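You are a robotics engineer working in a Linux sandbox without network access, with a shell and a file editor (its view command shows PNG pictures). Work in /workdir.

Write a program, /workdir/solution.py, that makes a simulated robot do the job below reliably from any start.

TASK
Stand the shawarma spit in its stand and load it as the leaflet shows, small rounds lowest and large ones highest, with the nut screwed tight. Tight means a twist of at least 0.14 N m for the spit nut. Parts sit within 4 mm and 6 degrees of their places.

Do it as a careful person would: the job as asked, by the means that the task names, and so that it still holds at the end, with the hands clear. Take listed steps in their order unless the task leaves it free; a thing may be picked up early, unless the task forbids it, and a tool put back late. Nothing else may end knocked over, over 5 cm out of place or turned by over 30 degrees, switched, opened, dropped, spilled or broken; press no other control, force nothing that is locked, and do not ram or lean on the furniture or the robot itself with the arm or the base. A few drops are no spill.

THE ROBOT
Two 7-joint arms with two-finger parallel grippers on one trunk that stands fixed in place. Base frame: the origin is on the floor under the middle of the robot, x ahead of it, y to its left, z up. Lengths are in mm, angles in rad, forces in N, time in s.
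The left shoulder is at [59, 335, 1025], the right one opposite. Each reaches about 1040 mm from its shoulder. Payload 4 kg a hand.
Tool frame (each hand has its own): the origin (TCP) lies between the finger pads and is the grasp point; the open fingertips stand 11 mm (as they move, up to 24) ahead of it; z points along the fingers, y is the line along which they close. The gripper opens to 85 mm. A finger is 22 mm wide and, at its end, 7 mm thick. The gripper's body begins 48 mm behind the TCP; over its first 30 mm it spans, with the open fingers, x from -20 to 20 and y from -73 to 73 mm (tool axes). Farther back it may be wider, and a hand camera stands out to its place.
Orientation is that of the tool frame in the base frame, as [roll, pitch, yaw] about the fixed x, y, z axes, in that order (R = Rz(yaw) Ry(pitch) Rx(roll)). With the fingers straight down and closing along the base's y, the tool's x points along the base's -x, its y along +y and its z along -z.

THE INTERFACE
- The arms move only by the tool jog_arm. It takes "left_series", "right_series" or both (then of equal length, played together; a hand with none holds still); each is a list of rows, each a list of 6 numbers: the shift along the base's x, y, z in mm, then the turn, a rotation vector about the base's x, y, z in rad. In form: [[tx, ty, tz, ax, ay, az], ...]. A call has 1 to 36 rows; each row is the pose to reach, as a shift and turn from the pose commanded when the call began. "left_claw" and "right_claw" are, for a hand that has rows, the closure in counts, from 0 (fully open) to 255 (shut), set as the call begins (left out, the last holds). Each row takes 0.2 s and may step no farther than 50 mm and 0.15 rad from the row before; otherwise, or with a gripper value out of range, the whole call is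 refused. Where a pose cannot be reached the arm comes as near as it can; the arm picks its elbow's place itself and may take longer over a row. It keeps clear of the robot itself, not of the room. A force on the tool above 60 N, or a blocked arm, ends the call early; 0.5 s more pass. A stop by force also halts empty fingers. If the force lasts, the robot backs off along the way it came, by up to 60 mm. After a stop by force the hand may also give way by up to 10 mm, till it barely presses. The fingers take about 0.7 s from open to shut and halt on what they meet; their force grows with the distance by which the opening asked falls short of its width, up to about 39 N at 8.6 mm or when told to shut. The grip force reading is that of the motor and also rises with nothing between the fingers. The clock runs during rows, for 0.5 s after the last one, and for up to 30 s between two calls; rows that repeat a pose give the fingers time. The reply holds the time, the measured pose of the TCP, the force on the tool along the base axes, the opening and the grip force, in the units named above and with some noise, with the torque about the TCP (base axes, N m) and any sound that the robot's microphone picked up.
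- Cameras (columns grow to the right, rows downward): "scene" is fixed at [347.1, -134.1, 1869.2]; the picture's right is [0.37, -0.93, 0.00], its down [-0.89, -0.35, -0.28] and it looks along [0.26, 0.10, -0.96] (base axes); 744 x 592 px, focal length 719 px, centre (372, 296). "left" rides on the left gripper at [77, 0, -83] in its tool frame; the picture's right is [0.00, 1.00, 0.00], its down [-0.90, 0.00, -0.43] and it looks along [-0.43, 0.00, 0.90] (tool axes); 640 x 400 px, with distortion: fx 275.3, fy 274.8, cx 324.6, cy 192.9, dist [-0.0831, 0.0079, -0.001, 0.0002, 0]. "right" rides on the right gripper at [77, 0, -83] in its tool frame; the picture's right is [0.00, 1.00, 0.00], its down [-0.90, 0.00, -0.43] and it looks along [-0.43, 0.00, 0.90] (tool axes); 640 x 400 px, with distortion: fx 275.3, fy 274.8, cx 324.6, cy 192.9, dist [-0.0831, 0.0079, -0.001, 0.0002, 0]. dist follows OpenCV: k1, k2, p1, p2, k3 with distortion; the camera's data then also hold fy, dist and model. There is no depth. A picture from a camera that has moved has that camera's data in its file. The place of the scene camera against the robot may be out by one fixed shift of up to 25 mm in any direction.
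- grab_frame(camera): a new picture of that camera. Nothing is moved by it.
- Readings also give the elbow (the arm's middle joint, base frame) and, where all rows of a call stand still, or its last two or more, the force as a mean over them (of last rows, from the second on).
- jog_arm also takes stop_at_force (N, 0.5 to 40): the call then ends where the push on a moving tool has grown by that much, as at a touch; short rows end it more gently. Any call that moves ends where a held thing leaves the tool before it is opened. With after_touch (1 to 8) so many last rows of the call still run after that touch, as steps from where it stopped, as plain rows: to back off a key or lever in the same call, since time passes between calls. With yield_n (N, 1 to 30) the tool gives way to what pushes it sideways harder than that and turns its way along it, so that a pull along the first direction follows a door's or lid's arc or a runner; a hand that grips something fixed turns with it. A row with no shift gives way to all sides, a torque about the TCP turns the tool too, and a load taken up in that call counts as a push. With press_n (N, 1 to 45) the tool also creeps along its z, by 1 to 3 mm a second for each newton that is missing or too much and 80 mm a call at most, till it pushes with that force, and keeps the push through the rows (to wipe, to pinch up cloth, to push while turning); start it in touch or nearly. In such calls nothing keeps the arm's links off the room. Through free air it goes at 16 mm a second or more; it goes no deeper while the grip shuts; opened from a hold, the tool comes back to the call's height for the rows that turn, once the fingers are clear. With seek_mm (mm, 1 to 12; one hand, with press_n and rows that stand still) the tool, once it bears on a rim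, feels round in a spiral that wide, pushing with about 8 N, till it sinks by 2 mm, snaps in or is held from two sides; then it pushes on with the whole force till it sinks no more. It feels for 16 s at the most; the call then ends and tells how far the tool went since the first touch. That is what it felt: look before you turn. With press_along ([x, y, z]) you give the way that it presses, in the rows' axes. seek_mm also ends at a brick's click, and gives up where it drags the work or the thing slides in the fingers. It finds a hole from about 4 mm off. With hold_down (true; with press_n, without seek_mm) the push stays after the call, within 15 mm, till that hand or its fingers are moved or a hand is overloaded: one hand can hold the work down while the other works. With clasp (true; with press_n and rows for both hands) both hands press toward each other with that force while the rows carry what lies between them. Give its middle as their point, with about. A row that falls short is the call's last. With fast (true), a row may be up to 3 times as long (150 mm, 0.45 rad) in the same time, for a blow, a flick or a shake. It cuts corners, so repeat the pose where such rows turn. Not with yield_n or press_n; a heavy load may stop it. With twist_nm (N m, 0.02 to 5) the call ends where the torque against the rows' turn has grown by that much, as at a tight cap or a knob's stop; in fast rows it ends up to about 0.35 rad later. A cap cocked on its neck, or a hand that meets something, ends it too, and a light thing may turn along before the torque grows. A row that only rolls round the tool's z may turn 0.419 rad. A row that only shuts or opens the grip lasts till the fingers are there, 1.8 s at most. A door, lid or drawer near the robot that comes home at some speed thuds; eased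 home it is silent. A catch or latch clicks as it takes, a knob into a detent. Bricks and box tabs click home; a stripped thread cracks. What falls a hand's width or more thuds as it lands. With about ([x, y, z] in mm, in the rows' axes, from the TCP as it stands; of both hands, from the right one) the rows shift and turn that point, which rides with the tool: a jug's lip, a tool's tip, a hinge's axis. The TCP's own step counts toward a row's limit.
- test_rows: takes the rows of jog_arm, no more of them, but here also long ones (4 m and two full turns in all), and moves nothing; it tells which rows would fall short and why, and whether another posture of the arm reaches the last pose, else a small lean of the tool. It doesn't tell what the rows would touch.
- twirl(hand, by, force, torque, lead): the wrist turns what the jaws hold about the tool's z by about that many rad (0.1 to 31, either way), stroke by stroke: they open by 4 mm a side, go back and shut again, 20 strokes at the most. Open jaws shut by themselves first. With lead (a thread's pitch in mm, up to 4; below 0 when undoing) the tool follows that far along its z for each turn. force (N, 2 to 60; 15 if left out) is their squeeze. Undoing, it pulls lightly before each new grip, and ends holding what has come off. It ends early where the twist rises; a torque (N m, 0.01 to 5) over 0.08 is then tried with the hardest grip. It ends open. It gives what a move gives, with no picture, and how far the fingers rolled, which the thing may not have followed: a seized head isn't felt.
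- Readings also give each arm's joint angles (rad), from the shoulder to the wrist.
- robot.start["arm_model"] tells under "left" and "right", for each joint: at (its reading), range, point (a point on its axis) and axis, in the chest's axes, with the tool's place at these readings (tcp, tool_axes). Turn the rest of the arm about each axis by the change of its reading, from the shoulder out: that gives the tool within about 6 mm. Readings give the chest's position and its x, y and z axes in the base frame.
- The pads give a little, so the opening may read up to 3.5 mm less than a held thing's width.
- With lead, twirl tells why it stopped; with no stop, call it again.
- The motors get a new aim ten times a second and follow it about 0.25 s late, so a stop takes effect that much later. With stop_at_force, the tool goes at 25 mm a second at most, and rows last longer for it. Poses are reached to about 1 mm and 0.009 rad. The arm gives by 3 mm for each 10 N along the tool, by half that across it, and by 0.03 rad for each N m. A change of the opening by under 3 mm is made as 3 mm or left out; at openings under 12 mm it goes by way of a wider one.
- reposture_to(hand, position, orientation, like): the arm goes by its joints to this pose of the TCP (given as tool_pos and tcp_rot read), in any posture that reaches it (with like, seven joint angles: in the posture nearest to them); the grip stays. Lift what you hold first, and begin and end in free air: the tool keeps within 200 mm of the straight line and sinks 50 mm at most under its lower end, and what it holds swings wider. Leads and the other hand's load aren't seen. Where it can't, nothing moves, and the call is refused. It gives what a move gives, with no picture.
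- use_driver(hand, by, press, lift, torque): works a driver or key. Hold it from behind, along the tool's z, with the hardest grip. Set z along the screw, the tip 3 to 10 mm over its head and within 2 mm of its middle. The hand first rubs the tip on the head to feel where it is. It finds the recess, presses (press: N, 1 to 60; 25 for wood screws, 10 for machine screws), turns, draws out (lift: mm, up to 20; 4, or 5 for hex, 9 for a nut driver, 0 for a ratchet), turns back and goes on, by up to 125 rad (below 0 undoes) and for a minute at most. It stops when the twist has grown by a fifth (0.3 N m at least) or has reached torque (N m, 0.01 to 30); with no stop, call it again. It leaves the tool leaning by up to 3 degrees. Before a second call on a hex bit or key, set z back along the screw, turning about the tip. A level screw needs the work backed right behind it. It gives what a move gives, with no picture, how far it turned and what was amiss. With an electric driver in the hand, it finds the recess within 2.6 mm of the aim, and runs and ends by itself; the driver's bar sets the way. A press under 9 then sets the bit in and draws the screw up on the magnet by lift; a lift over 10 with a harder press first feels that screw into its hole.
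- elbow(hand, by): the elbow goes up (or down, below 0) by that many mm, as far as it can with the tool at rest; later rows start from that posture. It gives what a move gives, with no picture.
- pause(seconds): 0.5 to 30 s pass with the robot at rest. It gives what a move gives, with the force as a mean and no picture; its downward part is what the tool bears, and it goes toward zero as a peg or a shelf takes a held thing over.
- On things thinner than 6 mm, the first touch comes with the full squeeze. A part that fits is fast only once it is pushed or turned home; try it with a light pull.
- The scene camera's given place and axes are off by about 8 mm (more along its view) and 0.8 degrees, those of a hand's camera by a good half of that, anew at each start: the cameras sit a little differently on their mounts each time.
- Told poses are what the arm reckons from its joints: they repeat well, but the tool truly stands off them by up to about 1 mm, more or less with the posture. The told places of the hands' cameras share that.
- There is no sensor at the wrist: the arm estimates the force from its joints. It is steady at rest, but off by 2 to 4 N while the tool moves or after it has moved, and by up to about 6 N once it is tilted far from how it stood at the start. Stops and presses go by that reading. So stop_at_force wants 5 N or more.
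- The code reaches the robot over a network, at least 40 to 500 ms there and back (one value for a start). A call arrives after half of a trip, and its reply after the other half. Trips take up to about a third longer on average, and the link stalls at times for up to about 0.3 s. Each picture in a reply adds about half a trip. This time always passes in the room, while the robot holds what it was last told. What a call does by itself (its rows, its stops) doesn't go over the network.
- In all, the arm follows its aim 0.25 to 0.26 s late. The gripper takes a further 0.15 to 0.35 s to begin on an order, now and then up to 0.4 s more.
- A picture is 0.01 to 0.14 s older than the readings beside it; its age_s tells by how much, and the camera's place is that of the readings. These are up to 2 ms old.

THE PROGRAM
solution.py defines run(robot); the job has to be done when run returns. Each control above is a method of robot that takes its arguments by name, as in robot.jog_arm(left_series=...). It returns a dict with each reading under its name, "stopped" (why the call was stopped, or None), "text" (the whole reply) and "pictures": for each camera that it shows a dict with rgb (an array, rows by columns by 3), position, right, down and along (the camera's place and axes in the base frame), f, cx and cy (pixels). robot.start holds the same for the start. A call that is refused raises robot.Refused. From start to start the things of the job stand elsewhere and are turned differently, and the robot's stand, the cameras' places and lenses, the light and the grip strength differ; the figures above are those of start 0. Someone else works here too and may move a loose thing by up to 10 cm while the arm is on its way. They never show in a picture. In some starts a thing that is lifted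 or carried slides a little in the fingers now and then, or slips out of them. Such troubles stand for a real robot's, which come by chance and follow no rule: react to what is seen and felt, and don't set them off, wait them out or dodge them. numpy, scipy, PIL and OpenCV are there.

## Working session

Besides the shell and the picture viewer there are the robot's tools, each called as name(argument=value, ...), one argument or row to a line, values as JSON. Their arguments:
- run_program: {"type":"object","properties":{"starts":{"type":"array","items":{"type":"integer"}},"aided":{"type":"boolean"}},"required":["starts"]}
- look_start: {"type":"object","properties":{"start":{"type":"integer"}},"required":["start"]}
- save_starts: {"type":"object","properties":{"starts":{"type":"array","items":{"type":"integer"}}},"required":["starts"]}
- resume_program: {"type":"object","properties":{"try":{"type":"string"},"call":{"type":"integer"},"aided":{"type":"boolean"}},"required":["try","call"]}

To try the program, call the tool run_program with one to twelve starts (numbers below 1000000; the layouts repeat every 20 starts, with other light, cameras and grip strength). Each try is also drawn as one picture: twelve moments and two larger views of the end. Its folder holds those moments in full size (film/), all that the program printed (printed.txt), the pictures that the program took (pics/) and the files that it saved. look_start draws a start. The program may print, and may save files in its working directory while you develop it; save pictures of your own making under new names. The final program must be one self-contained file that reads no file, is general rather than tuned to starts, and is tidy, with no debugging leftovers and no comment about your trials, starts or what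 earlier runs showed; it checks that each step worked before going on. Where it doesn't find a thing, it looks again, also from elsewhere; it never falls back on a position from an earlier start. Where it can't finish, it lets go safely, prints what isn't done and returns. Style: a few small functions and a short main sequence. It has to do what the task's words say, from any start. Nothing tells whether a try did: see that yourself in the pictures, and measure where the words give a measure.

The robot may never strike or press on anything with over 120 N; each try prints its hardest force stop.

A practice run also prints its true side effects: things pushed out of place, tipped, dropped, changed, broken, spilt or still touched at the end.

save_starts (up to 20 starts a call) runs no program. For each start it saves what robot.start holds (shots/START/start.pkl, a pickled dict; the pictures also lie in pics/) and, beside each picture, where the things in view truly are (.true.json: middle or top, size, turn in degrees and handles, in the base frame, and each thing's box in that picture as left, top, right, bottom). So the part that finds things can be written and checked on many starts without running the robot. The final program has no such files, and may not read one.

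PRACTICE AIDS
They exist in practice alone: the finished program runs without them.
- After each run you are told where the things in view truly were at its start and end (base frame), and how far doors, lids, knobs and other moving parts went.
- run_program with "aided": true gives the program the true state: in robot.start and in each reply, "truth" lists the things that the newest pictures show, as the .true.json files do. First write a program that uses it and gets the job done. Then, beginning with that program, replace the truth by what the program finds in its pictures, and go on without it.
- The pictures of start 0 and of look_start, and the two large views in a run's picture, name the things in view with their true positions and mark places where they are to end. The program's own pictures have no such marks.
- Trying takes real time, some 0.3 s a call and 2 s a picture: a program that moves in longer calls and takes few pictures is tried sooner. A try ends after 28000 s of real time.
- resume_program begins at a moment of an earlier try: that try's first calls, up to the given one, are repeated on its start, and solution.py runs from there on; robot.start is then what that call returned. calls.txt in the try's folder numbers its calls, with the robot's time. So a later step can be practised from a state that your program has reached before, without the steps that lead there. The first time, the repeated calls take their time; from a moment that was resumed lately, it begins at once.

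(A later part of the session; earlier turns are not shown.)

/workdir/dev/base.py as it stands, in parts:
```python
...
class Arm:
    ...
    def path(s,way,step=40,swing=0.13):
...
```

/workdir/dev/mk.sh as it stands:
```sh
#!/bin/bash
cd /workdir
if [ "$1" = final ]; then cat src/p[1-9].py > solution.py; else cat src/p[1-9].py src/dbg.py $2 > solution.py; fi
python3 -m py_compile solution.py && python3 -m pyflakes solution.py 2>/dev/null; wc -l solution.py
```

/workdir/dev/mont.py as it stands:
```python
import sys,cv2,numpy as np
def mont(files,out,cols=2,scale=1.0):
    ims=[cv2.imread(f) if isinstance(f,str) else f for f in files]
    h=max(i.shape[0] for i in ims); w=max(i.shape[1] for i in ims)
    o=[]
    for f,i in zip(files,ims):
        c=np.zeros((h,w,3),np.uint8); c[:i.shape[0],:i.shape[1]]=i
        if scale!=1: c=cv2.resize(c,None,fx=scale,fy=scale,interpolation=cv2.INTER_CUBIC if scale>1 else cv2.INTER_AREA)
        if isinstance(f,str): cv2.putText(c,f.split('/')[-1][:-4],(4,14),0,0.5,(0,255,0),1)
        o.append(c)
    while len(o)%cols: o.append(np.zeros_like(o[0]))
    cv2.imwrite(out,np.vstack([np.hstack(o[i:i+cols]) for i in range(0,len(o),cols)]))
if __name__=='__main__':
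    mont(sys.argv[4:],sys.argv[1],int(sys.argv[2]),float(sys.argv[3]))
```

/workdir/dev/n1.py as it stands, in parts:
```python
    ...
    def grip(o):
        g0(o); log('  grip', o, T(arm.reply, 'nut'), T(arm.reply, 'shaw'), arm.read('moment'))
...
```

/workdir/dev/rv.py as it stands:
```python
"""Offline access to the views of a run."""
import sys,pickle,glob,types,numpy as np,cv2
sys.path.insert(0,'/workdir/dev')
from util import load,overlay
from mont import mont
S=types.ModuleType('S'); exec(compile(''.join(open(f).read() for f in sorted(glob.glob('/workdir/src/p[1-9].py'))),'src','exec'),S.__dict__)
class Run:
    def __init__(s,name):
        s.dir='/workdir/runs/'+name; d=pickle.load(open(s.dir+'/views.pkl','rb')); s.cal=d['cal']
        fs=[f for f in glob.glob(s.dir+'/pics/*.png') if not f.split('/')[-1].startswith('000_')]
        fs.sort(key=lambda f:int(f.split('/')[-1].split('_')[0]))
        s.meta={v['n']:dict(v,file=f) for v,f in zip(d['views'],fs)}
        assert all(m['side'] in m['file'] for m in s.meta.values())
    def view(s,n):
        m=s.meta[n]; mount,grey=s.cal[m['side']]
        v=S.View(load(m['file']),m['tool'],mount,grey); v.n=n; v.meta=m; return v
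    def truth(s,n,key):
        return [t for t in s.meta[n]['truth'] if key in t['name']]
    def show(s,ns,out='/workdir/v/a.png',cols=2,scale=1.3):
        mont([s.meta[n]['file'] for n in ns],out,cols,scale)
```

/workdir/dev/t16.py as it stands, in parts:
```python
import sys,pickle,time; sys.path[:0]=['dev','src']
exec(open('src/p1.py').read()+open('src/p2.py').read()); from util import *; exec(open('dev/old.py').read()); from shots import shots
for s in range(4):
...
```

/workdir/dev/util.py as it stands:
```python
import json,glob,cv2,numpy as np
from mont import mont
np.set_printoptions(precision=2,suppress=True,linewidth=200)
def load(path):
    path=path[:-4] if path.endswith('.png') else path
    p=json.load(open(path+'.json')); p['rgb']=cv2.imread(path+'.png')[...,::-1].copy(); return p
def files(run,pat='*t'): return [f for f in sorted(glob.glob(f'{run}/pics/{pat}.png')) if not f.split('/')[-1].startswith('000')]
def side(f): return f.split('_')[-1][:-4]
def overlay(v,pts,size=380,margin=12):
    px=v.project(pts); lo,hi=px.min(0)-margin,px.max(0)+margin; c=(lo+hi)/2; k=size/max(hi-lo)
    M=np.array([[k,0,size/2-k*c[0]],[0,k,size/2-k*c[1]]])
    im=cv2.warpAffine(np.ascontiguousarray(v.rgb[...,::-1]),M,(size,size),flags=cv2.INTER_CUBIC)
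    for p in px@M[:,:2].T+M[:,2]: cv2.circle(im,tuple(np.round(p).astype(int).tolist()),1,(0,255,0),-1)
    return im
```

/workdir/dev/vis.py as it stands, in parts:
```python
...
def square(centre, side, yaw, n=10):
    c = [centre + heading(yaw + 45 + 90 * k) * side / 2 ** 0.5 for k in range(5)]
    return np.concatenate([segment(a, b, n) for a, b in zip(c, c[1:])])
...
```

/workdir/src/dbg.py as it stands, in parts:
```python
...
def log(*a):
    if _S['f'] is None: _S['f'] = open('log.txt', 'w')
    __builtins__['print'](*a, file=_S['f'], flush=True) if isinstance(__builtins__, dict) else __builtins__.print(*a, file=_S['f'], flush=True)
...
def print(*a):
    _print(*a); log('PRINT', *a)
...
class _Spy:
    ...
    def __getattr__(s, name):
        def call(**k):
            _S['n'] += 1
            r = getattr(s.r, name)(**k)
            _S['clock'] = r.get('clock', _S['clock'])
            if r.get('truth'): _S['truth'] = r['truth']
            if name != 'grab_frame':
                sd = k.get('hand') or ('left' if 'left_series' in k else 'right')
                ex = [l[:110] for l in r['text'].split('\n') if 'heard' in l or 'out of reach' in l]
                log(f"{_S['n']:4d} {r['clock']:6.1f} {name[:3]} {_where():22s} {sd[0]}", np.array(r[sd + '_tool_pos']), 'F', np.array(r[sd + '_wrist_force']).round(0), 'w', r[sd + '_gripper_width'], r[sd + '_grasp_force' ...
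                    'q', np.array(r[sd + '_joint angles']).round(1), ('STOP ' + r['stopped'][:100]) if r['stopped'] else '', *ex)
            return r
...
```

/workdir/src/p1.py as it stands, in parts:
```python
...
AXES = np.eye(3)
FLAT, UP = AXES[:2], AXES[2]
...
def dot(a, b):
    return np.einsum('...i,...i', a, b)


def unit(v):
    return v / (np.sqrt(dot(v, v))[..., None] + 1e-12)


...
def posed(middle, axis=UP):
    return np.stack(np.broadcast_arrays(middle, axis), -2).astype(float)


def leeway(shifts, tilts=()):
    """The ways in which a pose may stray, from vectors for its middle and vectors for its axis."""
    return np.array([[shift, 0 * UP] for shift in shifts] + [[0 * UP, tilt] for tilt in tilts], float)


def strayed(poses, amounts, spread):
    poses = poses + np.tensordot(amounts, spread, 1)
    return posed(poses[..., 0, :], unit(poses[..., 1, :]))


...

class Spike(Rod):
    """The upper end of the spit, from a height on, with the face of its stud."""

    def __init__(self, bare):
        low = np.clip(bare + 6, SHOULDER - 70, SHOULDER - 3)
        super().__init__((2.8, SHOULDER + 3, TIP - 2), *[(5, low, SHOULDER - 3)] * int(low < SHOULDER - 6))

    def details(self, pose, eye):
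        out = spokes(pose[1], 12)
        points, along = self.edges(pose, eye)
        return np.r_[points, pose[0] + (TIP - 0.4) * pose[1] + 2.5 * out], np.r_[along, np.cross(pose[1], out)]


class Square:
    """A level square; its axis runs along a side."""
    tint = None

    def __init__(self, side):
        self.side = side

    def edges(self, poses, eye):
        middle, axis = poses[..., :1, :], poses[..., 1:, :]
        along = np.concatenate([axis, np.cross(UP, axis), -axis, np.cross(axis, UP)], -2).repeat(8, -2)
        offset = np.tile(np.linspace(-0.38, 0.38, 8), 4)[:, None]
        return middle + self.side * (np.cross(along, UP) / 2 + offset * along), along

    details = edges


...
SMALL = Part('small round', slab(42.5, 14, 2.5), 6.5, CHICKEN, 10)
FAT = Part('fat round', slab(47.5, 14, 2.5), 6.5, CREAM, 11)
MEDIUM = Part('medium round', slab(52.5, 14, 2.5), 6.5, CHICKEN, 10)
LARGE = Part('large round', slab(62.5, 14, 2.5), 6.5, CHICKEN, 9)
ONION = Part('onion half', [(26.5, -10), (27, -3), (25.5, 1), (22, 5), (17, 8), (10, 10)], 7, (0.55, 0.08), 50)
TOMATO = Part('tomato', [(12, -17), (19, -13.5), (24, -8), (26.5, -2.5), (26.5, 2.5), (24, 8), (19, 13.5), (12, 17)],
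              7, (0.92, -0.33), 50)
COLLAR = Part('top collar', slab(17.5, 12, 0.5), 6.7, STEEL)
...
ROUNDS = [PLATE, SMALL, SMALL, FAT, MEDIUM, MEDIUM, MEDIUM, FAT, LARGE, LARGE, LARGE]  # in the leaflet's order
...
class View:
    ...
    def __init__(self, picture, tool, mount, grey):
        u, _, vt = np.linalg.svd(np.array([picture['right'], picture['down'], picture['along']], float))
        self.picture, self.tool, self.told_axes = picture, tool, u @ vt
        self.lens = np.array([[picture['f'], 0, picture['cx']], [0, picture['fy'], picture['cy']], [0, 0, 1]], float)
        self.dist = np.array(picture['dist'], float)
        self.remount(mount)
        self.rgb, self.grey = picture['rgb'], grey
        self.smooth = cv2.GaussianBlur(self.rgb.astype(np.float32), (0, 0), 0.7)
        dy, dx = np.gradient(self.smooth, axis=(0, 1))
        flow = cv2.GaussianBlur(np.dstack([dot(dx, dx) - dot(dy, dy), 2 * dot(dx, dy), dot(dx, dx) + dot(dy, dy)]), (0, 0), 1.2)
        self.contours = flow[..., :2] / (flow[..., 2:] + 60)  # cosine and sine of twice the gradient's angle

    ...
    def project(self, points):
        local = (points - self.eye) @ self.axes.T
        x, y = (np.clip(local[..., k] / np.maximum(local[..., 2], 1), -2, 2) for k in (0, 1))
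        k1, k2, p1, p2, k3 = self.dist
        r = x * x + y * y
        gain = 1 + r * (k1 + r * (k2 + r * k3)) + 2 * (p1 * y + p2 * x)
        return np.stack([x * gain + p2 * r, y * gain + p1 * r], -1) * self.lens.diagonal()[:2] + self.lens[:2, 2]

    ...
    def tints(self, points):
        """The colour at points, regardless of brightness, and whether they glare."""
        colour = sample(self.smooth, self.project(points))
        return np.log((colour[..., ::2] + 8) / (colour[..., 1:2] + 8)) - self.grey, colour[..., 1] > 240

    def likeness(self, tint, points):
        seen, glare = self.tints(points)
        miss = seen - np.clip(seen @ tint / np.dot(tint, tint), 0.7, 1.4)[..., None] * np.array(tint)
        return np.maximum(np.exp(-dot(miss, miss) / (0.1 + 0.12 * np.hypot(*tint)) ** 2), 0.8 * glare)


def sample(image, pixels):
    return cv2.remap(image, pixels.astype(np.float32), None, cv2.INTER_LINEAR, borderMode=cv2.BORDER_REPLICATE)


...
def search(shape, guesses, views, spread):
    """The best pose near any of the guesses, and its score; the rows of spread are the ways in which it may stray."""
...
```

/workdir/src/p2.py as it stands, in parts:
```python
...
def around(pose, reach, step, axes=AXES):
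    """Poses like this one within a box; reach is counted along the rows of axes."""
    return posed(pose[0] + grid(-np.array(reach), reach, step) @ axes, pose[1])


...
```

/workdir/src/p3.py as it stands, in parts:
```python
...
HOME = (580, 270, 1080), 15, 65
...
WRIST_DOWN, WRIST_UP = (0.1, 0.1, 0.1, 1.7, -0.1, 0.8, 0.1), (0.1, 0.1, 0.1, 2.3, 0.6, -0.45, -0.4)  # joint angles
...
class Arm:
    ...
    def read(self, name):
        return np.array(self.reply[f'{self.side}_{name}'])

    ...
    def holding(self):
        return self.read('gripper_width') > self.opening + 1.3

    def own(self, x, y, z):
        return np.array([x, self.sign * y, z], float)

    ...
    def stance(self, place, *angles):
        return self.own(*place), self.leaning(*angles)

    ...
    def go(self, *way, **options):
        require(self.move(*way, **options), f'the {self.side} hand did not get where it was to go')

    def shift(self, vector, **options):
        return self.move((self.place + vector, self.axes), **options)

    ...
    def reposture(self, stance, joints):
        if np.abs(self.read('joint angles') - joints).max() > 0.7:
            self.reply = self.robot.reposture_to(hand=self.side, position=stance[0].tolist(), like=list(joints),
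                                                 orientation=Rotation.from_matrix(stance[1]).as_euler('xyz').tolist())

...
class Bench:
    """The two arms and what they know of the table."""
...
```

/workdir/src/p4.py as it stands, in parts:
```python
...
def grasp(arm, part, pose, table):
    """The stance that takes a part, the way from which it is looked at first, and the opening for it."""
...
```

View /workdir/v/a.png

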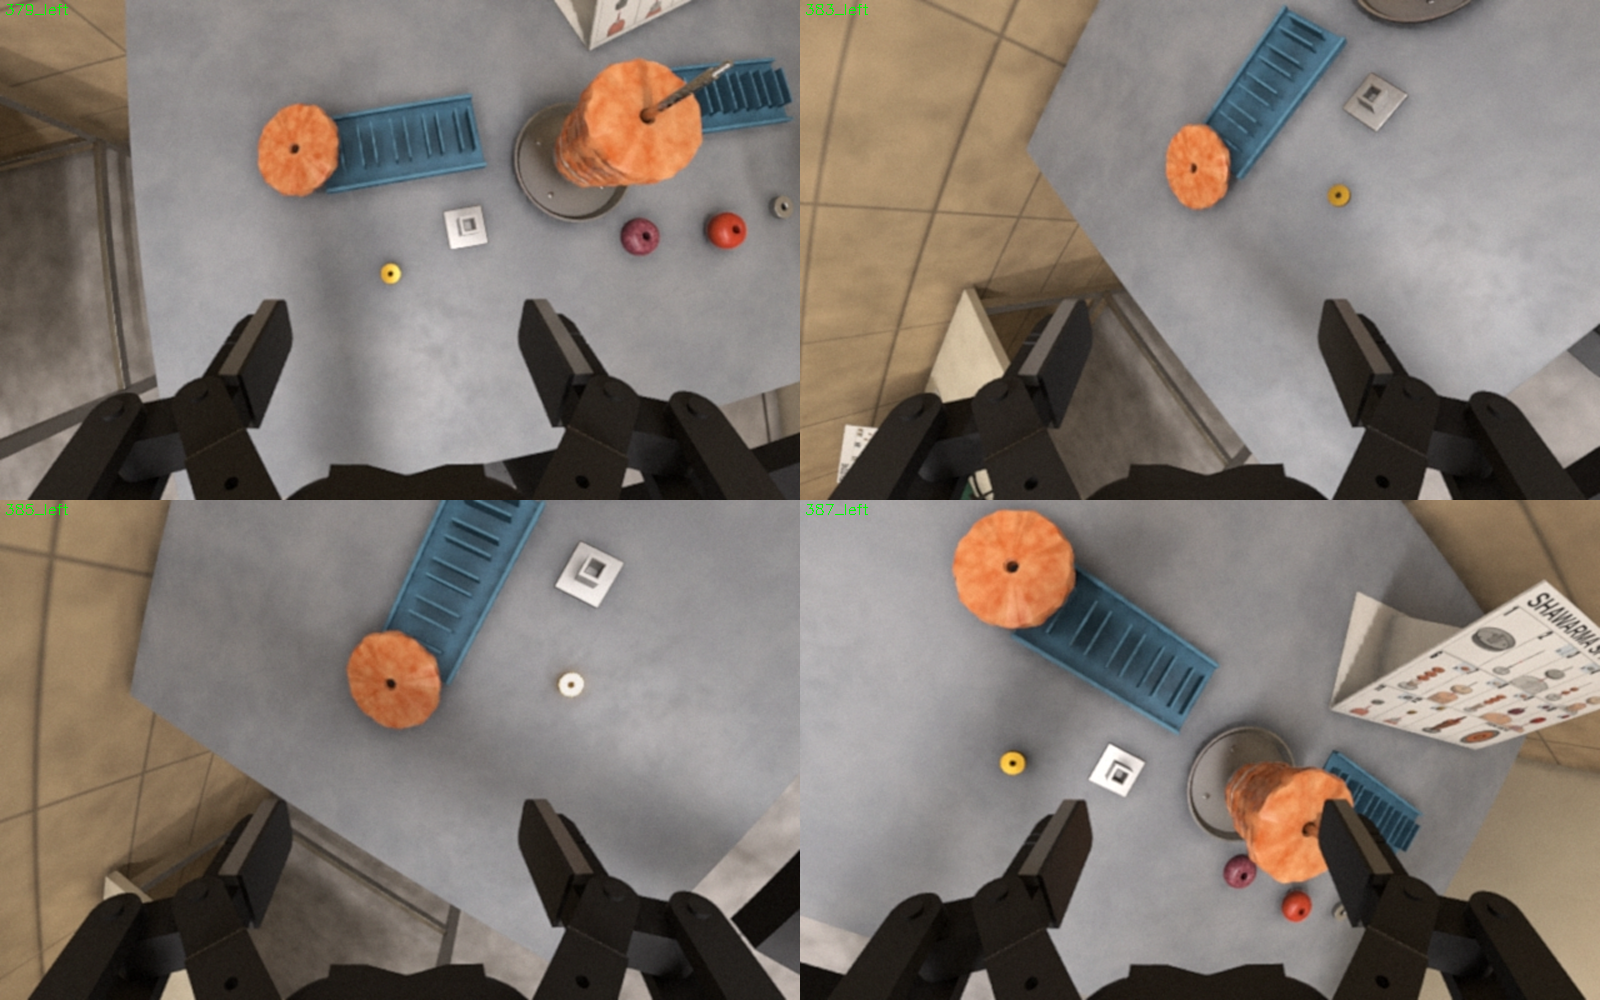

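```bash
cd /workdir && cat > dev/n4.py <<'EOF'

def _run0(robot):
    bench = Bench(robot)
    T = lambda key, r: sorted([t for t in r['truth'] if key in t['name']], key=lambda t: t['centre'][1])[0]
    r0 = robot.start
    k = {(574, -99): 1, (519, -137): 0, (567, -82): 2}.get(tuple(int(v) for v in T('onion', r0)['centre'][:2]), 3)
    arm = bench.right
    arm.go((arm.own(420, 330, 1150), arm.axes)); arm.reposture(arm.stance(*HOME), WRIST_UP)
    for part, key, asks in ((TOMATO, 'tomato', (48.5, 47, 45.5, 44)), (ONION, 'onion', (48.5, 47, 45.5, 44)), (FAT, 'fat', (10, 9, 8, 7)), (MEDIUM, 'medium', (8, 7, 6, 4))):
        pose = posed(T(key, r0)['centre'], AXES[1] if part in ROUNDS else UP)
        place, axes, back, arm.opening = grasp(arm, part, pose, 740)
        arm.go((place + back + 90 * UP, axes), (place + back, axes)); arm.go((place, axes), step=8)
        w = arm.opening
        arm.grip(asks[k]); print(key, asks[k], arm.read('gripper_width'), arm.read('grasp_force'))
        arm.shift(20 * UP, step=10); arm.shift(-20 * UP, step=10)
        arm.grip(w); arm.go((place + back, axes), (place + back + 90 * UP, axes))
EOF
dev/mk.sh dev dev/n4.py
```

```text
910 solution.py
```

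run_program(
  starts=[2,0,3,1],
  aided=true,
)

```text
start 2: the program ran to its end; ended at 66 s after 30 calls; force stops 0; side effects: none; picture: runs/019_start2/film.png
truly, at the start (base frame, mm): shawarma spit middle [625.0, 170.0, 877.0], turned -90.0 degrees; foot plate middle [760.0, -194.0, 787.0], turned 90.0 degrees; small chicken round middle [760.0, 286.0, 789.0], turned 90.0 degrees; small chicken round middle [760.0, -286.0, 789.0], turned 90.0 degrees; fat round middle [760.0, 194.0, 794.0], turned 90.0 degrees; medium chicken round middle [760.0, 240.0, 799.0], turned 180.0 degrees; medium chicken round middle [760.0, -148.0, 799.0], turned 180.0 degrees; medium chicken round middle [760.0, -378.0, 799.0], turned 180.0 degrees; fat round middle [760.0, -332.0, 794.0], turned 90.0 degrees; large chicken round middle [760.0, 332.0, 809.0], turned 90.0 degrees; large chicken round middle [760.0, 148.0, 809.0], turned 90.0 degrees; large chicken round middle [760.0, -240.0, 809.0], turned 90.0 degrees; onion half middle [519.0, -137.0, 750.0], turned -59.0 degrees; cored tomato middle [617.0, -241.0, 757.0], turned -98.0 degrees; top collar middle [518.0, -336.0, 746.0], turned -79.0 degrees; spit nut middle [554.0, 189.0, 747.0], turned -99.0 degrees
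truly, at the end (base frame, mm): shawarma spit middle [625.0, 170.0, 877.0], turned -90.0 degrees; foot plate middle [760.0, -194.0, 787.0], turned 90.0 degrees; small chicken round middle [760.0, 286.0, 789.0], turned 90.0 degrees; small chicken round middle [760.0, -286.0, 789.0], turned 90.0 degrees; fat round middle [760.0, 194.0, 794.0], turned 90.0 degrees; medium chicken round middle [760.0, 240.0, 799.0], turned 180.0 degrees; medium chicken round middle [760.0, -148.0, 799.0], turned 180.0 degrees; medium chicken round middle [760.0, -378.0, 799.0], turned -180.0 degrees; fat round middle [760.0, -332.0, 794.0], turned -90.0 degrees; large chicken round middle [760.0, 332.0, 809.0], turned 90.0 degrees; large chicken round middle [760.0, 148.0, 809.0], turned 90.0 degrees; large chicken round middle [760.0, -240.0, 809.0], turned 90.0 degrees; onion half middle [520.0, -137.0, 750.0], turned -60.0 degrees; cored tomato middle [618.0, -240.0, 757.0], turned -97.0 degrees; top collar middle [518.0, -336.0, 746.0], turned -79.0 degrees; spit nut middle [554.0, 189.0, 747.0], turned -99.0 degrees
tomato 48.5 51.6 11.8
onion 48.5 51.6 12.5
fat 10 12.8 15.1
medium 8 12.8 24.3

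start 0: the program ran to its end; ended at 62 s after 30 calls; force stops 0; side effects: none; picture: runs/019_start0/film.png
truly, at the start (base frame, mm): shawarma spit middle [625.0, 170.0, 877.0], turned -90.0 degrees; foot plate middle [760.0, -194.0, 787.0], turned 90.0 degrees; small chicken round middle [760.0, 286.0, 789.0], turned 90.0 degrees; small chicken round middle [760.0, -286.0, 789.0], turned 90.0 degrees; fat round middle [760.0, 194.0, 794.0], turned 90.0 degrees; medium chicken round middle [760.0, 240.0, 799.0], turned 180.0 degrees; medium chicken round middle [760.0, -148.0, 799.0], turned 180.0 degrees; medium chicken round middle [760.0, -378.0, 799.0], turned 180.0 degrees; fat round middle [760.0, -332.0, 794.0], turned 90.0 degrees; large chicken round middle [760.0, 332.0, 809.0], turned 90.0 degrees; large chicken round middle [760.0, 148.0, 809.0], turned 90.0 degrees; large chicken round middle [760.0, -240.0, 809.0], turned 90.0 degrees; onion half middle [574.0, -99.0, 750.0], turned -108.0 degrees; cored tomato middle [618.0, -237.0, 757.0], turned -105.0 degrees; top collar middle [501.0, -261.0, 746.0], turned -92.0 degrees; spit nut middle [649.0, 280.0, 747.0], turned -127.0 degrees
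truly, at the end (base frame, mm): shawarma spit middle [625.0, 170.0, 877.0], turned -90.0 degrees; foot plate middle [760.0, -194.0, 787.0], turned 90.0 degrees; small chicken round middle [760.0, 286.0, 789.0], turned 90.0 degrees; small chicken round middle [760.0, -286.0, 789.0], turned 90.0 degrees; fat round middle [760.0, 194.0, 794.0], turned 90.0 degrees; medium chicken round middle [760.0, 240.0, 799.0], turned 180.0 degrees; medium chicken round middle [760.0, -148.0, 799.0], turned 180.0 degrees; medium chicken round middle [760.0, -378.0, 799.0], turned 180.0 degrees; fat round middle [760.0, -332.0, 794.0], turned -91.0 degrees; large chicken round middle [760.0, 332.0, 809.0], turned 90.0 degrees; large chicken round middle [760.0, 148.0, 809.0], turned 90.0 degrees; large chicken round middle [760.0, -240.0, 809.0], turned 90.0 degrees; onion half middle [574.0, -99.0, 750.0], turned -108.0 degrees; cored tomato middle [618.0, -236.0, 757.0], turned -105.0 degrees; top collar middle [501.0, -261.0, 746.0], turned -92.0 degrees; spit nut middle [649.0, 280.0, 747.0], turned -127.0 degrees
tomato 47 51.7 13.7
onion 47 53.2 19.9
fat 9 12.8 17.0
medium 7 12.8 21.5

start 3: the program ran to its end; ended at 62 s after 30 calls; force stops 0; side effects: none; picture: runs/019_start3/film.png
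truly, at the start (base frame, mm): shawarma spit middle [625.0, 170.0, 877.0], turned -90.0 degrees; foot plate middle [760.0, -194.0, 787.0], turned 90.0 degrees; small chicken round middle [760.0, 286.0, 789.0], turned 90.0 degrees; small chicken round middle [760.0, -286.0, 789.0], turned 90.0 degrees; fat round middle [760.0, 194.0, 794.0], turned 90.0 degrees; medium chicken round middle [760.0, 240.0, 799.0], turned 180.0 degrees; medium chicken round middle [760.0, -148.0, 799.0], turned 180.0 degrees; medium chicken round middle [760.0, -378.0, 799.0], turned 180.0 degrees; fat round middle [760.0, -332.0, 794.0], turned 90.0 degrees; large chicken round middle [760.0, 332.0, 809.0], turned 90.0 degrees; large chicken round middle [760.0, 148.0, 809.0], turned 90.0 degrees; large chicken round middle [760.0, -240.0, 809.0], turned 90.0 degrees; onion half middle [567.0, -82.0, 750.0], turned -55.0 degrees; cored tomato middle [551.0, -217.0, 757.0], turned -99.0 degrees; top collar middle [569.0, -339.0, 746.0], turned -123.0 degrees; spit nut middle [579.0, 285.0, 747.0], turned -61.0 degrees
truly, at the end (base frame, mm): shawarma spit middle [625.0, 170.0, 877.0], turned -90.0 degrees; foot plate middle [760.0, -194.0, 787.0], turned 90.0 degrees; small chicken round middle [760.0, 286.0, 789.0], turned 90.0 degrees; small chicken round middle [760.0, -286.0, 789.0], turned 90.0 degrees; fat round middle [760.0, 194.0, 794.0], turned 90.0 degrees; medium chicken round middle [760.0, 240.0, 799.0], turned 180.0 degrees; medium chicken round middle [760.0, -148.0, 799.0], turned 180.0 degrees; medium chicken round middle [759.0, -378.0, 799.0], turned 180.0 degrees; fat round middle [760.0, -332.0, 794.0], turned -90.0 degrees; large chicken round middle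 [760.0, 332.0, 809.0], turned 90.0 degrees; large chicken round middle [760.0, 148.0, 809.0], turned 90.0 degrees; large chicken round middle [760.0, -240.0, 809.0], turned 90.0 degrees; onion half middle [567.0, -82.0, 750.0], turned -56.0 degrees; cored tomato middle [552.0, -217.0, 757.0], turned -99.0 degrees; top collar middle [569.0, -339.0, 746.0], turned -123.0 degrees; spit nut middle [579.0, 285.0, 747.0], turned -61.0 degrees
tomato 45.5 50.7 22.3
onion 45.5 51.5 20.8
fat 8 12.1 19.3
medium 6 13.3 25.2

start 1: the program ran to its end; ended at 57 s after 30 calls; force stops 0; side effects: none; picture: runs/019_start1/film.png
truly, at the start (base frame, mm): shawarma spit middle [625.0, 170.0, 877.0], turned -90.0 degrees; foot plate middle [760.0, -194.0, 787.0], turned 90.0 degrees; small chicken round middle [760.0, 286.0, 789.0], turned 90.0 degrees; small chicken round middle [760.0, -286.0, 789.0], turned 90.0 degrees; fat round middle [760.0, 194.0, 794.0], turned 90.0 degrees; medium chicken round middle [760.0, 240.0, 799.0], turned 180.0 degrees; medium chicken round middle [760.0, -148.0, 799.0], turned 180.0 degrees; medium chicken round middle [760.0, -378.0, 799.0], turned 180.0 degrees; fat round middle [760.0, -332.0, 794.0], turned 90.0 degrees; large chicken round middle [760.0, 332.0, 809.0], turned 90.0 degrees; large chicken round middle [760.0, 148.0, 809.0], turned 90.0 degrees; large chicken round middle [760.0, -240.0, 809.0], turned 90.0 degrees; onion half middle [647.0, -208.0, 750.0], turned -85.0 degrees; cored tomato middle [535.0, -126.0, 757.0], turned -118.0 degrees; top collar middle [565.0, -214.0, 746.0], turned -125.0 degrees; spit nut middle [548.0, 192.0, 747.0], turned -108.0 degrees
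truly, at the end (base frame, mm): shawarma spit middle [625.0, 170.0, 877.0], turned -90.0 degrees; foot plate middle [760.0, -194.0, 787.0], turned 90.0 degrees; small chicken round middle [760.0, 286.0, 789.0], turned 90.0 degrees; small chicken round middle [760.0, -286.0, 789.0], turned 90.0 degrees; fat round middle [760.0, 194.0, 794.0], turned 90.0 degrees; medium chicken round middle [760.0, 240.0, 799.0], turned 180.0 degrees; medium chicken round middle [760.0, -148.0, 799.0], turned 180.0 degrees; medium chicken round middle [760.0, -378.0, 799.0], turned 180.0 degrees; fat round middle [760.0, -331.0, 794.0], turned -90.0 degrees; large chicken round middle [760.0, 332.0, 809.0], turned 90.0 degrees; large chicken round middle [760.0, 148.0, 809.0], turned 90.0 degrees; large chicken round middle [760.0, -240.0, 809.0], turned 90.0 degrees; onion half middle [647.0, -207.0, 750.0], turned -86.0 degrees; cored tomato middle [535.0, -126.0, 757.0], turned -120.0 degrees; top collar middle [565.0, -214.0, 746.0], turned -125.0 degrees; spit nut middle [548.0, 192.0, 747.0], turned -108.0 degrees
tomato 44 49.6 16.5
onion 44 51.7 20.7
fat 7 12.5 18.1
medium 4 13.2 28.2
```

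```bash
cd /workdir && cp -r src src_old1 && python3 - <<'EOF'
import re
s=open('src/p1.py').read()
a=s.index('class Spike(Rod):'); b=s.index('class Square:')
s=s[:a]+s[b:]
s=s.replace("CREAM, 11)","CREAM, 10.5)").replace("(0.55, 0.08), 50)","(0.55, 0.08), 49)").replace("(0.92, -0.33), 50)","(0.92, -0.33), 48.5)")
s=s.replace('''        self.smooth = cv2.GaussianBlur(self.rgb.astype(np.float32), (0, 0), 0.7)
''','''        self.smooth = cv2.GaussianBlur(self.rgb.astype(np.float32), (0, 0), 0.7)
        self.dark = 0.45 * np.median(self.smooth.max(-1))
''')
s=s.replace('''        """The colour at points, regardless of brightness, and whether they glare."""
        colour = sample(self.smooth, self.project(points))
        return np.log((colour[..., ::2] + 8) / (colour[..., 1:2] + 8)) - self.grey, colour[..., 1] > 240

    def likeness(self, tint, points):
        seen, glare = self.tints(points)
        miss = seen - np.clip(seen @ tint / np.dot(tint, tint), 0.7, 1.4)[..., None] * np.array(tint)
        return np.maximum(np.exp(-dot(miss, miss) / (0.1 + 0.12 * np.hypot(*tint)) ** 2), 0.8 * glare)
''','''        """The tint at points, regardless of brightness, and their colour."""
        colour = sample(self.smooth, self.project(points))
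        return np.log((colour[..., ::2] + 8) / (colour[..., 1:2] + 8)) - self.grey, colour

    def likeness(self, tint, points):
        """How well points match a tint; glare may be anything, and what is dark is the gripper."""
        seen, colour = self.tints(points)
        miss = seen - np.clip(seen @ tint / np.dot(tint, tint), 0.7, 1.4)[..., None] * np.array(tint)
        match = np.exp(-dot(miss, miss) / (0.1 + 0.12 * np.hypot(*tint)) ** 2)
        return np.maximum(match * (colour[..., 0] + colour[..., 2] > 2 * self.dark), 0.8 * (colour[..., 1] > 240))
''')
open('src/p1.py','w').write(s)
EOF
cat > dev/t22.py <<'EOF'
import sys; sys.path.insert(0,'/workdir/dev')
from rv import *
import re
np.set_printoptions(precision=1,suppress=True)
# find_again for tops with own camera only, and for rounds with lean about the foot
for name in sorted(glob.glob('/workdir/runs/015_*'))+sorted(glob.glob('/workdir/runs/014_start[25]')):
    r=Run(name.split('/')[-1]); out=[]; found={}
    for l in open(r.dir+'/log.txt'):
        m=re.match(r'\s+see find_again:\d+\s+(.*?) \[.*score (\S+) \[(\d+), (\d+)\].*true (\[.*?\]) tilt (\d+)',l)
        if not m: continue
        part=[p for p in S.ROUNDS+S.TOPS if p.name==m[1]][0]; c=np.array(eval(m[5]))
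        vs=[r.view(int(k)) for k in m.groups()[2:4]]; vs.sort(key=lambda v:np.linalg.norm(v.tool-c))
        if part in S.TOPS:
            pose,sc=S.search(part,S.around(S.posed(c+[1,1,0]),(110,110,0),2.5),vs[:1],S.leeway(1.5*S.FLAT))
            out.append(f'{m[1][:6]} {pose[0,:2]-c[:2]} {sc:.2f}')
    print(name[-10:],' | '.join(out))
EOF
python3 dev/t22.py
```

```text
015_start0 onion  [-0.9 -0.6] 0.63 | tomato [-1.5 -1.2] 0.71 | top co [-1.4 -1. ] 0.74 | spit n [0.1 1.7] 0.73 | spit n [13.7  0.5] 0.01
015_start1 onion  [0.3 0.7] 0.56 | tomato [-0.3  0.5] 0.62 | tomato [1.1 2. ] 0.60 | tomato [0.3 0.3] 0.63 | top co [-0.1  1.3] 0.70 | top co [5.7 6. ] 0.48 | top co [-0.4  1.3] 0.74 | top co [0.6 2. ] 0.45 | top co [-0.   1.3] 0.71 | top co [5.4 6. ] 0.46 | top co [-0.   1.1] 0.71 | top co [5.2 6.1] 0.46 | top co [0.1 1.2] 0.74 | top co [0.6 1.5] 0.48
015_start2 onion  [-0.5  0.3] 0.73 | tomato [0. 1.] 0.75 | top co [-2.   0.2] 0.77 | spit n [ 0.1 -0. ] 0.72
015_start3 
015_start6 onion  [-0.6 -1.1] 0.69 | tomato [ 0.  -1.3] 0.75 | top co [-1.4 -1.1] 0.72 | spit n [-0.   0.7] 0.74
015_start7 onion  [-0.7  0. ] 0.57 | tomato [-1.2  0.3] 0.63 | top co [-1.4  0.3] 0.80 | spit n [-1.   0.5] 0.72
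015_start8 onion  [-0.3  0.1] 0.66 | tomato [-0.3 -1. ] 0.67 | top co [-0.1 -0. ] 0.67 | spit n [-1.2  1. ] 0.72
015_start9 onion  [-0.   0.4] 0.61 | tomato [1.5 0.3] 0.65 | top co [ 0.2 -1.4] 0.73 | top co [ 78.7 116.4] 0.13
014_start2 
014_start5 onion  [ 0.1 -0.5] 0.59 | tomato [ 0.8 -2.2] 0.72 | tomato [ 1.3 -0.3] 0.61 | tomato [-0.5  0.1] 0.71 | tomato [-0.9 -2.5] 0.66 | tomato [ 1.6 -0.4] 0.69
```

```bash
cd /workdir && cat > dev/t23.py <<'EOF'
import sys; sys.path.insert(0,'/workdir/dev')
from rv import *
import re,time
np.set_printoptions(precision=1,suppress=True)
UP=S.UP
for name in sorted(glob.glob('/workdir/runs/015_*'))+sorted(glob.glob('/workdir/runs/014_start[25]')):
    r=Run(name.split('/')[-1]); out=[]; errs=[]
    for l in open(r.dir+'/log.txt'):
        m=re.match(r'\s+see find_again:\d+\s+(.*?) \[(.*?)\] \[(.*?)\] score (\S+) \[(\d+), (\d+)\].*true (\[.*?\]) tilt (\d+)',l)
        if not m: continue
        part=[p for p in S.ROUNDS+S.TOPS if p.name==m[1]][0]; c=np.array(eval(m[7]))
        if part in S.TOPS: continue
        vs=[r.view(int(k)) for k in m.groups()[4:6]]
        y0=np.sign(c[1])*(148+46*round((abs(c[1])-148)/46))
        pose=S.posed([759,y0+1,746+part.radius],S.AXES[1])
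        slot=np.array([np.cross(pose[1],UP),pose[1],UP]); lean=0.02*np.array([[part.radius*pose[1],-UP]])
        t=time.time()
        g=S.strayed(S.around(pose,(24,6,0),2,slot)[:,None],np.arange(-6,7,1.5)[:,None],lean).reshape(-1,2,3)
        p,sc=S.search(part,g,vs,np.r_[S.leeway(slot[:2],0.01*slot[:1]),lean])
        e=p[0]-c; old=np.array(m[2].split(),float)-c; errs.append([*e[:2],*old[:2]])
        if abs(int(m[8])-90)>1 or np.abs(e[:2]).max()>2.5: out.append(f'{m[1][:5]} n{m[5]} dy {c[1]-y0} tilt {m[8]} err {e[:2]} (old {old[:2]}) lean {np.degrees(-p[1,2]):.1f} yaw {np.degrees(p[1,0]):.1f} {sc:.2f}')
    print(name[-10:],np.sqrt(np.mean(np.square(errs),0)),' | '.join(out))
EOF
python3 dev/t23.py
```

```text
015_start0 [1.4 2.3 1.7 2.1] small n103 dy 0.0 tilt 90 err [-1.4  2.5] (old [-3.8 -1. ]) lean -2.3 yaw -1.4 0.52 | mediu n153 dy 0.0 tilt 90 err [-0.1  3.1] (old [0.8 3.3]) lean -2.1 yaw -1.5 0.64 | mediu n203 dy 0.0 tilt 90 err [-0.3  2.9] (old [ 0.3 -1.8]) lean -3.0 yaw -3.6 0.69 | large n248 dy -5.0 tilt 96 err [ 2.2 -1. ] (old [ 2.2 -0.4]) lean -4.1 yaw -0.5 0.69 | large n288 dy 4.0 tilt 86 err [0.1 3.3] (old [1.3 3.4]) lean 2.4 yaw -1.8 0.64
015_start1 [3.6 1.7 1.3 1.6] foot  n60 dy 0.0 tilt 90 err [-10.8  -0.3] (old [-2.1  0.6]) lean 1.5 yaw 1.0 0.37 | small n116 dy 0.0 tilt 90 err [-2.9  1.8] (old [-1.6  1.8]) lean -1.5 yaw -1.1 0.53 | mediu n180 dy 0.0 tilt 90 err [ 0.2 -3. ] (old [-1.3  2. ]) lean 4.3 yaw 1.4 0.67 | large n244 dy 0.0 tilt 90 err [-1.6  3.3] (old [-1.2  3.3]) lean -1.7 yaw -0.5 0.63
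015_start2 [1.7 2.7 2.  2.8] small n106 dy 0.0 tilt 90 err [-3.3  2. ] (old [-3.9 -1.8]) lean -3.6 yaw -1.3 0.50 | mediu n147 dy 0.0 tilt 90 err [ 0.  -3.8] (old [ 0.2 -3.8]) lean 3.2 yaw 3.8 0.72 | mediu n190 dy 0.0 tilt 90 err [-1.5  3.2] (old [-4.1 -1.4]) lean -3.2 yaw -2.0 0.63 | fat r n209 dy 0.0 tilt 90 err [-3.5  2.9] (old [-3.3  2.9]) lean -2.3 yaw -3.2 0.54 | large n251 dy 0.0 tilt 90 err [0.4 3.9] (old [0.  3.9]) lean -2.5 yaw -2.9 0.69 | large n271 dy 0.0 tilt 90 err [0.7 4.2] (old [0.  4.2]) lean -3.8 yaw -1.6 0.71
015_start3 [1.9 2.  1.8 2.6] small n81 dy 0.0 tilt 90 err [-2.7 -1.2] (old [-1.3 -1.2]) lean 2.4 yaw 2.1 0.56 | small n103 dy 0.0 tilt 90 err [-4.3  1.6] (old [-3.1 -1.9]) lean -2.1 yaw -2.3 0.48 | large n282 dy 0.0 tilt 90 err [-0.  -4.1] (old [-1.1  1.6]) lean 2.5 yaw 2.2 0.70 | large n324 dy 5.0 tilt 84 err [-1.1 -0.7] (old [1.4 7.2]) lean 5.7 yaw -0.1 0.66
015_start6 [1.  2.1 0.9 1.6] fat r n128 dy 0.0 tilt 90 err [-0.1 -4.3] (old [-1.1 -0.3]) lean 3.0 yaw 3.0 0.67 | mediu n194 dy 0.0 tilt 90 err [ 0.1 -3.9] (old [ 0.4 -3.8]) lean 3.3 yaw 2.0 0.75 | fat r n216 dy 0.0 tilt 90 err [-2.5  1.2] (old [-2.4  1.2]) lean -1.3 yaw -0.8 0.56
015_start7 [1.7 1.6 1.9 1.9] mediu n147 dy 0.0 tilt 90 err [ 2.8 -1.9] (old [-0.5  3.2]) lean 2.5 yaw 1.9 0.58 | large n253 dy 0.0 tilt 90 err [-2.8  2.2] (old [-2.6  2.2]) lean -1.7 yaw -1.4 0.66 | large n272 dy -1.0 tilt 90 err [-1.2  2.9] (old [-1.6  3. ]) lean -2.5 yaw -1.2 0.68
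015_start8 [1.5 2.4 1.6 2.5] mediu n178 dy 0.0 tilt 90 err [ 1.9 -4.2] (old [-1.4  0.8]) lean 4.0 yaw 1.4 0.67 | mediu n197 dy 0.0 tilt 90 err [-1.  -3.2] (old [-0.5 -3.4]) lean 2.6 yaw 2.4 0.69 | fat r n221 dy 0.0 tilt 90 err [-2.1  2.5] (old [-2.5  2.7]) lean -1.8 yaw -2.6 0.60 | large n248 dy -5.0 tilt 96 err [ 0.2 -0.6] (old [ 1.3 -4. ]) lean -5.1 yaw -0.5 0.60 | large n289 dy 0.0 tilt 90 err [-1.   4.1] (old [0.9 4.1]) lean -3.0 yaw -0.7 0.68
015_start9 [2.2 1.5 1.9 1.5] foot  n60 dy 0.0 tilt 90 err [-3.5  0.1] (old [-1.8  0.1]) lean 0.2 yaw -0.2 0.42 | fat r n145 dy 0.0 tilt 90 err [-3.4  2.4] (old [-3.2  2.4]) lean -2.6 yaw -1.8 0.67 | mediu n248 dy 0.0 tilt 90 err [-3.4 -1.5] (old [-3.3 -1.5]) lean 1.6 yaw 1.2 0.69 | large n292 dy -1.0 tilt 90 err [-2.3 -2.5] (old [-2.3 -2.5]) lean 1.9 yaw 2.9 0.68
014_start2 [1.4 3.1 1.9 2.2] small n108 dy 0.0 tilt 90 err [-0.8 -3.8] (old [-0.7  0.6]) lean 3.1 yaw 5.0 0.56 | small n134 dy 0.0 tilt 90 err [-3.2  2.7] (old [-2.4 -0.8]) lean -3.3 yaw -1.7 0.52 | fat r n158 dy 0.0 tilt 90 err [ 0.5 -3.8] (old [0. 1.]) lean 3.1 yaw 4.0 0.67 | mediu n183 dy 0.0 tilt 90 err [0.6 3.4] (old [-2.6 -1.3]) lean -2.7 yaw -3.1 0.63 | mediu n236 dy 0.0 tilt 90 err [ 0.  -3.5] (old [-1.4  1.7]) lean 4.6 yaw 1.8 0.73 | fat r n263 dy 0.0 tilt 90 err [-2.4  3. ] (old [-2.4  3. ]) lean -2.9 yaw -2.9 0.56 | large n315 dy 4.0 tilt 86 err [0.9 4.9] (old [1.2 5.1]) lean 1.7 yaw -3.5 0.61 | large n369 dy 0.0 tilt 90 err [-1.4  3.1] (old [-3.9 -2.3]) lean -2.3 yaw -3.1 0.71
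014_start5 [1.9 2.4 1.8 2.2] small n111 dy 0.0 tilt 90 err [-4.   1.1] (old [-2.7  1. ]) lean -2.4 yaw -1.2 0.51 | fat r n133 dy 0.0 tilt 90 err [-2.  -3.1] (old [-2.2 -3.2]) lean 2.2 yaw 3.2 0.65 | mediu n200 dy 0.0 tilt 90 err [-2.  -4.3] (old [-0.6  0.6]) lean 4.3 yaw 1.8 0.69 | mediu n222 dy 0.0 tilt 90 err [-1.7 -3.1] (old [-0.2 -3.1]) lean 1.7 yaw 3.0 0.67 | fat r n247 dy 0.0 tilt 90 err [0.6 2.7] (old [-0.1  2.7]) lean -2.8 yaw -1.4 0.54 | large n271 dy 1.0 tilt 90 err [-3.1  0.9] (old [-3.6  0.9]) lean -1.6 yaw -1.0 0.67 | large n297 dy 5.0 tilt 84 err [1.4 1.6] (old [3.  3.2]) lean 4.2 yaw -0.0 0.59
```

```bash
cd /workdir && cat > dev/t23.py <<'EOF'
import sys; sys.path.insert(0,'/workdir/dev')
from rv import *
import re,time
np.set_printoptions(precision=1,suppress=True)
UP=S.UP; E=[]
for name in sorted(glob.glob('/workdir/runs/015_*'))+sorted(glob.glob('/workdir/runs/014_start[25]')):
    r=Run(name.split('/')[-1]); out=[]; errs=[]
    for l in open(r.dir+'/log.txt'):
        m=re.match(r'\s+see find_again:\d+\s+(.*?) \[(.*?)\] \[(.*?)\] score (\S+) \[(\d+), (\d+)\].*true (\[.*?\]) tilt (\d+)',l)
        if not m: continue
        part=[p for p in S.ROUNDS+S.TOPS if p.name==m[1]][0]; c=np.array(eval(m[7]))
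        if part in S.TOPS: continue
        vs=[r.view(int(k)) for k in m.groups()[4:6]]; vs.sort(key=lambda v:np.linalg.norm(v.tool-c))
        y0=np.sign(c[1])*(148+46*round((abs(c[1])-148)/46))
        pose=S.posed([759,y0+1.5,746+part.radius],S.AXES[1])
        slot=np.array([np.cross(pose[1],UP),pose[1],UP]); lean=0.02*np.array([[part.radius*pose[1],-UP]])
        row=[]
        for mode in range(3):
            g=S.strayed(S.around(pose,(24,(6,0,0)[mode],0),2,slot)[:,None],np.arange(-6,7,(1.5,0.7,0.7)[mode])[:,None],lean).reshape(-1,2,3)
            p,sc=S.search(part,g,vs[:(2,2,1)[mode]],np.r_[S.leeway(slot[:2],0.01*slot[:1]) if mode==0 else S.leeway(slot[:1]),lean])
            o=S.unit(np.array([-.87,0,.5])-p[1]*(p[1]@[-.87,0,.5])); q=p[0]+o*part.radius*.9
            row+=[q[0]-(c[0]-.87*.9*part.radius),q[1]-(y0+1.45*(c[1]-y0)),np.degrees(-p[1,2])-np.degrees((c[1]-y0)/part.radius),sc]
        E.append(row)
        if max(np.abs(row[4:6]).max(),np.abs(row[8:10]).max())>3.2: print(name[-10:],m[1],m[5],c[1]-y0,np.array(row))
E=np.array(E); print(np.sqrt((E**2).mean(0))); print(np.abs(E).max(0)); print(E.min(0)[3::4].round(2)*100)
EOF
python3 dev/t23.py
```

```text
015_start0 small round 80 0.0 [ 0.6 -0.7  1.7  0.5  1.  -0.3 -1.7  0.5 -4.7 -0.3 -1.7  0.7]
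015_start0 medium round 153 0.0 [ 0.1  1.1 -2.   0.6 -1.3  1.1 -0.3  0.5  4.1  0.8 -0.5  0.7]
015_start1 foot plate 60 0.0 [-11.    1.3   0.5   0.4 -10.2   0.3  -1.2   0.3   0.1   0.4  -1.1   0.6]
015_start1 medium round 158 0.0 [ 2.2 -1.2 -0.8  0.6  2.7 -0.9 -1.8  0.6  3.2 -0.9 -1.8  0.8]
015_start1 fat round 222 0.0 [-1.2 -1.1 -0.5  0.6 -1.7 -1.1 -2.2  0.5  3.6 -1.2 -2.2  0.8]
015_start2 foot plate 60 0.0 [-1.   0.5  0.2  0.4  0.3 -1.2 -2.6  0.3  6.5 -1.4 -2.8  0.4]
015_start2 small round 106 0.0 [-3.  -0.1 -3.5  0.5 -3.2 -0.2 -1.6  0.5  1.8 -0.4 -1.8  0.8]
015_start2 medium round 167 0.0 [-0.  -0.  -1.6  0.7 -0.3  0.3 -0.9  0.7 -9.3  0.8 -0.5  0.8]
015_start2 medium round 190 0.0 [-1.7  0.4 -3.2  0.6 -1.3  0.7 -0.6  0.6  3.6  0.7 -0.6  0.7]
015_start2 fat round 209 0.0 [-3.3  0.1 -2.4  0.5 -2.7  2.1  0.5  0.5  4.   0.7 -0.7  0.7]
015_start2 large round 251 0.0 [ 0.4  0.3 -2.5  0.7 -0.9  0.5 -0.6  0.6  5.7  1.5 -0.   0.7]
015_start2 large round 271 0.0 [-0.   0.9 -3.7  0.7 -1.5  2.5  0.6  0.6 14.6  1.2 -0.2  0.7]
015_start3 small round 81 0.0 [-3.6  1.  -2.9  0.6 -1.2  0.6 -0.8  0.5 -8.2  0.9 -0.6  0.7]
015_start3 small round 103 0.0 [-2.6 -0.4 -1.9  0.5 -2.4 -0.  -1.4  0.5 -8.8  0.1 -1.3  0.8]
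015_start3 small round 151 -1.0 [-0.8  0.3 -0.5  0.5 -0.9  2.   0.5  0.5 -4.9  1.  -0.4  0.8]
015_start3 medium round 217 0.0 [-0.9  0.5  1.7  0.7 -1.   0.8 -0.5  0.6 13.9  1.5  0.   0.6]
015_start3 medium round 236 0.0 [-0.8 -0.1 -1.8  0.7 -0.5  0.1 -1.1  0.6 -5.4  0.3 -0.9  0.8]
015_start6 fat round 128 0.0 [-0.2 -1.2  3.   0.7 -0.5 -0.8 -1.9  0.6  3.9 -0.7 -1.8  0.8]
015_start6 medium round 173 0.0 [ 0.7 -1.7 -0.8  0.7  1.2 -1.6 -2.3  0.7  4.3 -1.6 -2.3  0.8]
015_start7 small round 82 0.0 [-2.1 -0.   0.7  0.5 -1.4  0.  -1.4  0.5 -4.1 -0.7 -2.   0.7]
015_start7 fat round 125 0.0 [-1.   0.5  1.1  0.7 -1.2  0.6 -0.8  0.7 -4.8  0.4 -0.9  0.8]
015_start7 large round 231 1.0 [-0.7 -0.8 -0.3  0.7 -1.  -0.9 -1.5  0.7 -3.5 -1.  -1.6  0.8]
015_start8 foot plate 61 0.0 [-1.2 -0.9  0.7  0.5 -4.5 -1.  -2.4  0.4 17.8 -1.1 -2.5  0.5]
015_start8 small round 105 0.0 [-2.4  0.1 -1.5  0.6 -1.3  0.7 -0.7  0.5 -3.2  0.7 -0.8  0.8]
015_start8 fat round 126 0.0 [-0.2 -0.9 -1.7  0.7 -1.   0.9 -0.5  0.6  3.3  1.  -0.4  0.8]
015_start9 foot plate 60 0.0 [-3.2 -0.   0.2  0.4 -4.9  0.7 -0.8  0.4 -1.   0.7 -0.7  0.6]
015_start9 small round 102 0.0 [-0.   0.4 -3.7  0.5 -0.6  0.4 -1.1  0.5 -3.7  0.2 -1.2  0.8]
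015_start9 medium round 168 0.0 [-1.4  0.4  1.   0.6 -0.3  0.7 -0.6  0.6 -7.2 -0.7 -1.6  0.8]
015_start9 medium round 248 0.0 [-3.3 -0.   1.6  0.7 -2.5  0.6 -0.7  0.6  8.2  0.9 -0.5  0.6]
015_start9 large round 292 -1.0 [-2.4  1.4  2.7  0.7 -1.4  1.4 -0.   0.6 -9.8  1.9  0.3  0.7]
015_start9 large round 313 0.0 [ 0.7  0.8  0.3  0.7  0.6  0.7 -0.5  0.6 -3.2  0.5 -0.6  0.8]
015_start9 large round 334 -1.0 [ 0.   1.8  1.6  0.7 -0.2  1.8  0.2  0.7 -3.7  0.3 -0.8  0.8]
014_start2 foot plate 79 0.0 [-0.6 -0.2  0.1  0.5 -0.8 -0.3 -1.7  0.3  4.7 -1.6 -3.   0.4]
014_start2 small round 134 0.0 [ 0.1  0.9 -3.9  0.5  1.1  0.7 -0.8  0.5 12.8 -0.  -1.4  0.8]
014_start2 large round 369 0.0 [-1.2 -0.7 -2.1  0.7 -1.7  1.3 -0.1  0.6 13.1  0.5 -0.7  0.7]
014_start5 small round 85 0.0 [ 0.5  0.4 -2.   0.5  0.1  0.7 -0.7  0.5 -3.6  0.7 -0.8  0.8]
014_start5 small round 111 0.0 [-3.2 -0.6  4.3  0.5 -3.4 -0.  -1.4  0.5 -0.2 -0.1 -1.5  0.8]
014_start5 medium round 161 0.0 [ -0.3   0.3   2.8   0.6   1.5   1.   -0.4   0.6 -15.2   1.1  -0.3   0.7]
014_start5 medium round 200 0.0 [-1.5 -1.2  4.2  0.7 -2.7 -0.4 -1.4  0.6  6.  -0.2 -1.3  0.8]
014_start5 fat round 247 0.0 [  1.    0.8  -2.8   0.5  -0.4   0.7  -0.7   0.5 -13.4   0.9  -0.5   0.7]
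014_start5 large round 271 1.0 [ -1.7  -1.2   1.8   0.7  -1.7  -1.2  -1.7   0.7 -17.2   0.2  -0.8   0.8]
014_start5 large round 324 0.0 [  1.7   0.1  -1.3   0.7   2.1   0.9  -0.4   0.6 -17.7   1.2  -0.2   0.7]
[1.9 0.8 2.2 0.6 1.9 0.9 1.2 0.6 5.4 0.9 1.2 0.7]
[11.   2.1  4.5  0.7 10.2  2.9  3.3  0.7 17.8  2.9  3.8  0.9]
[38. 30. 36.]
```

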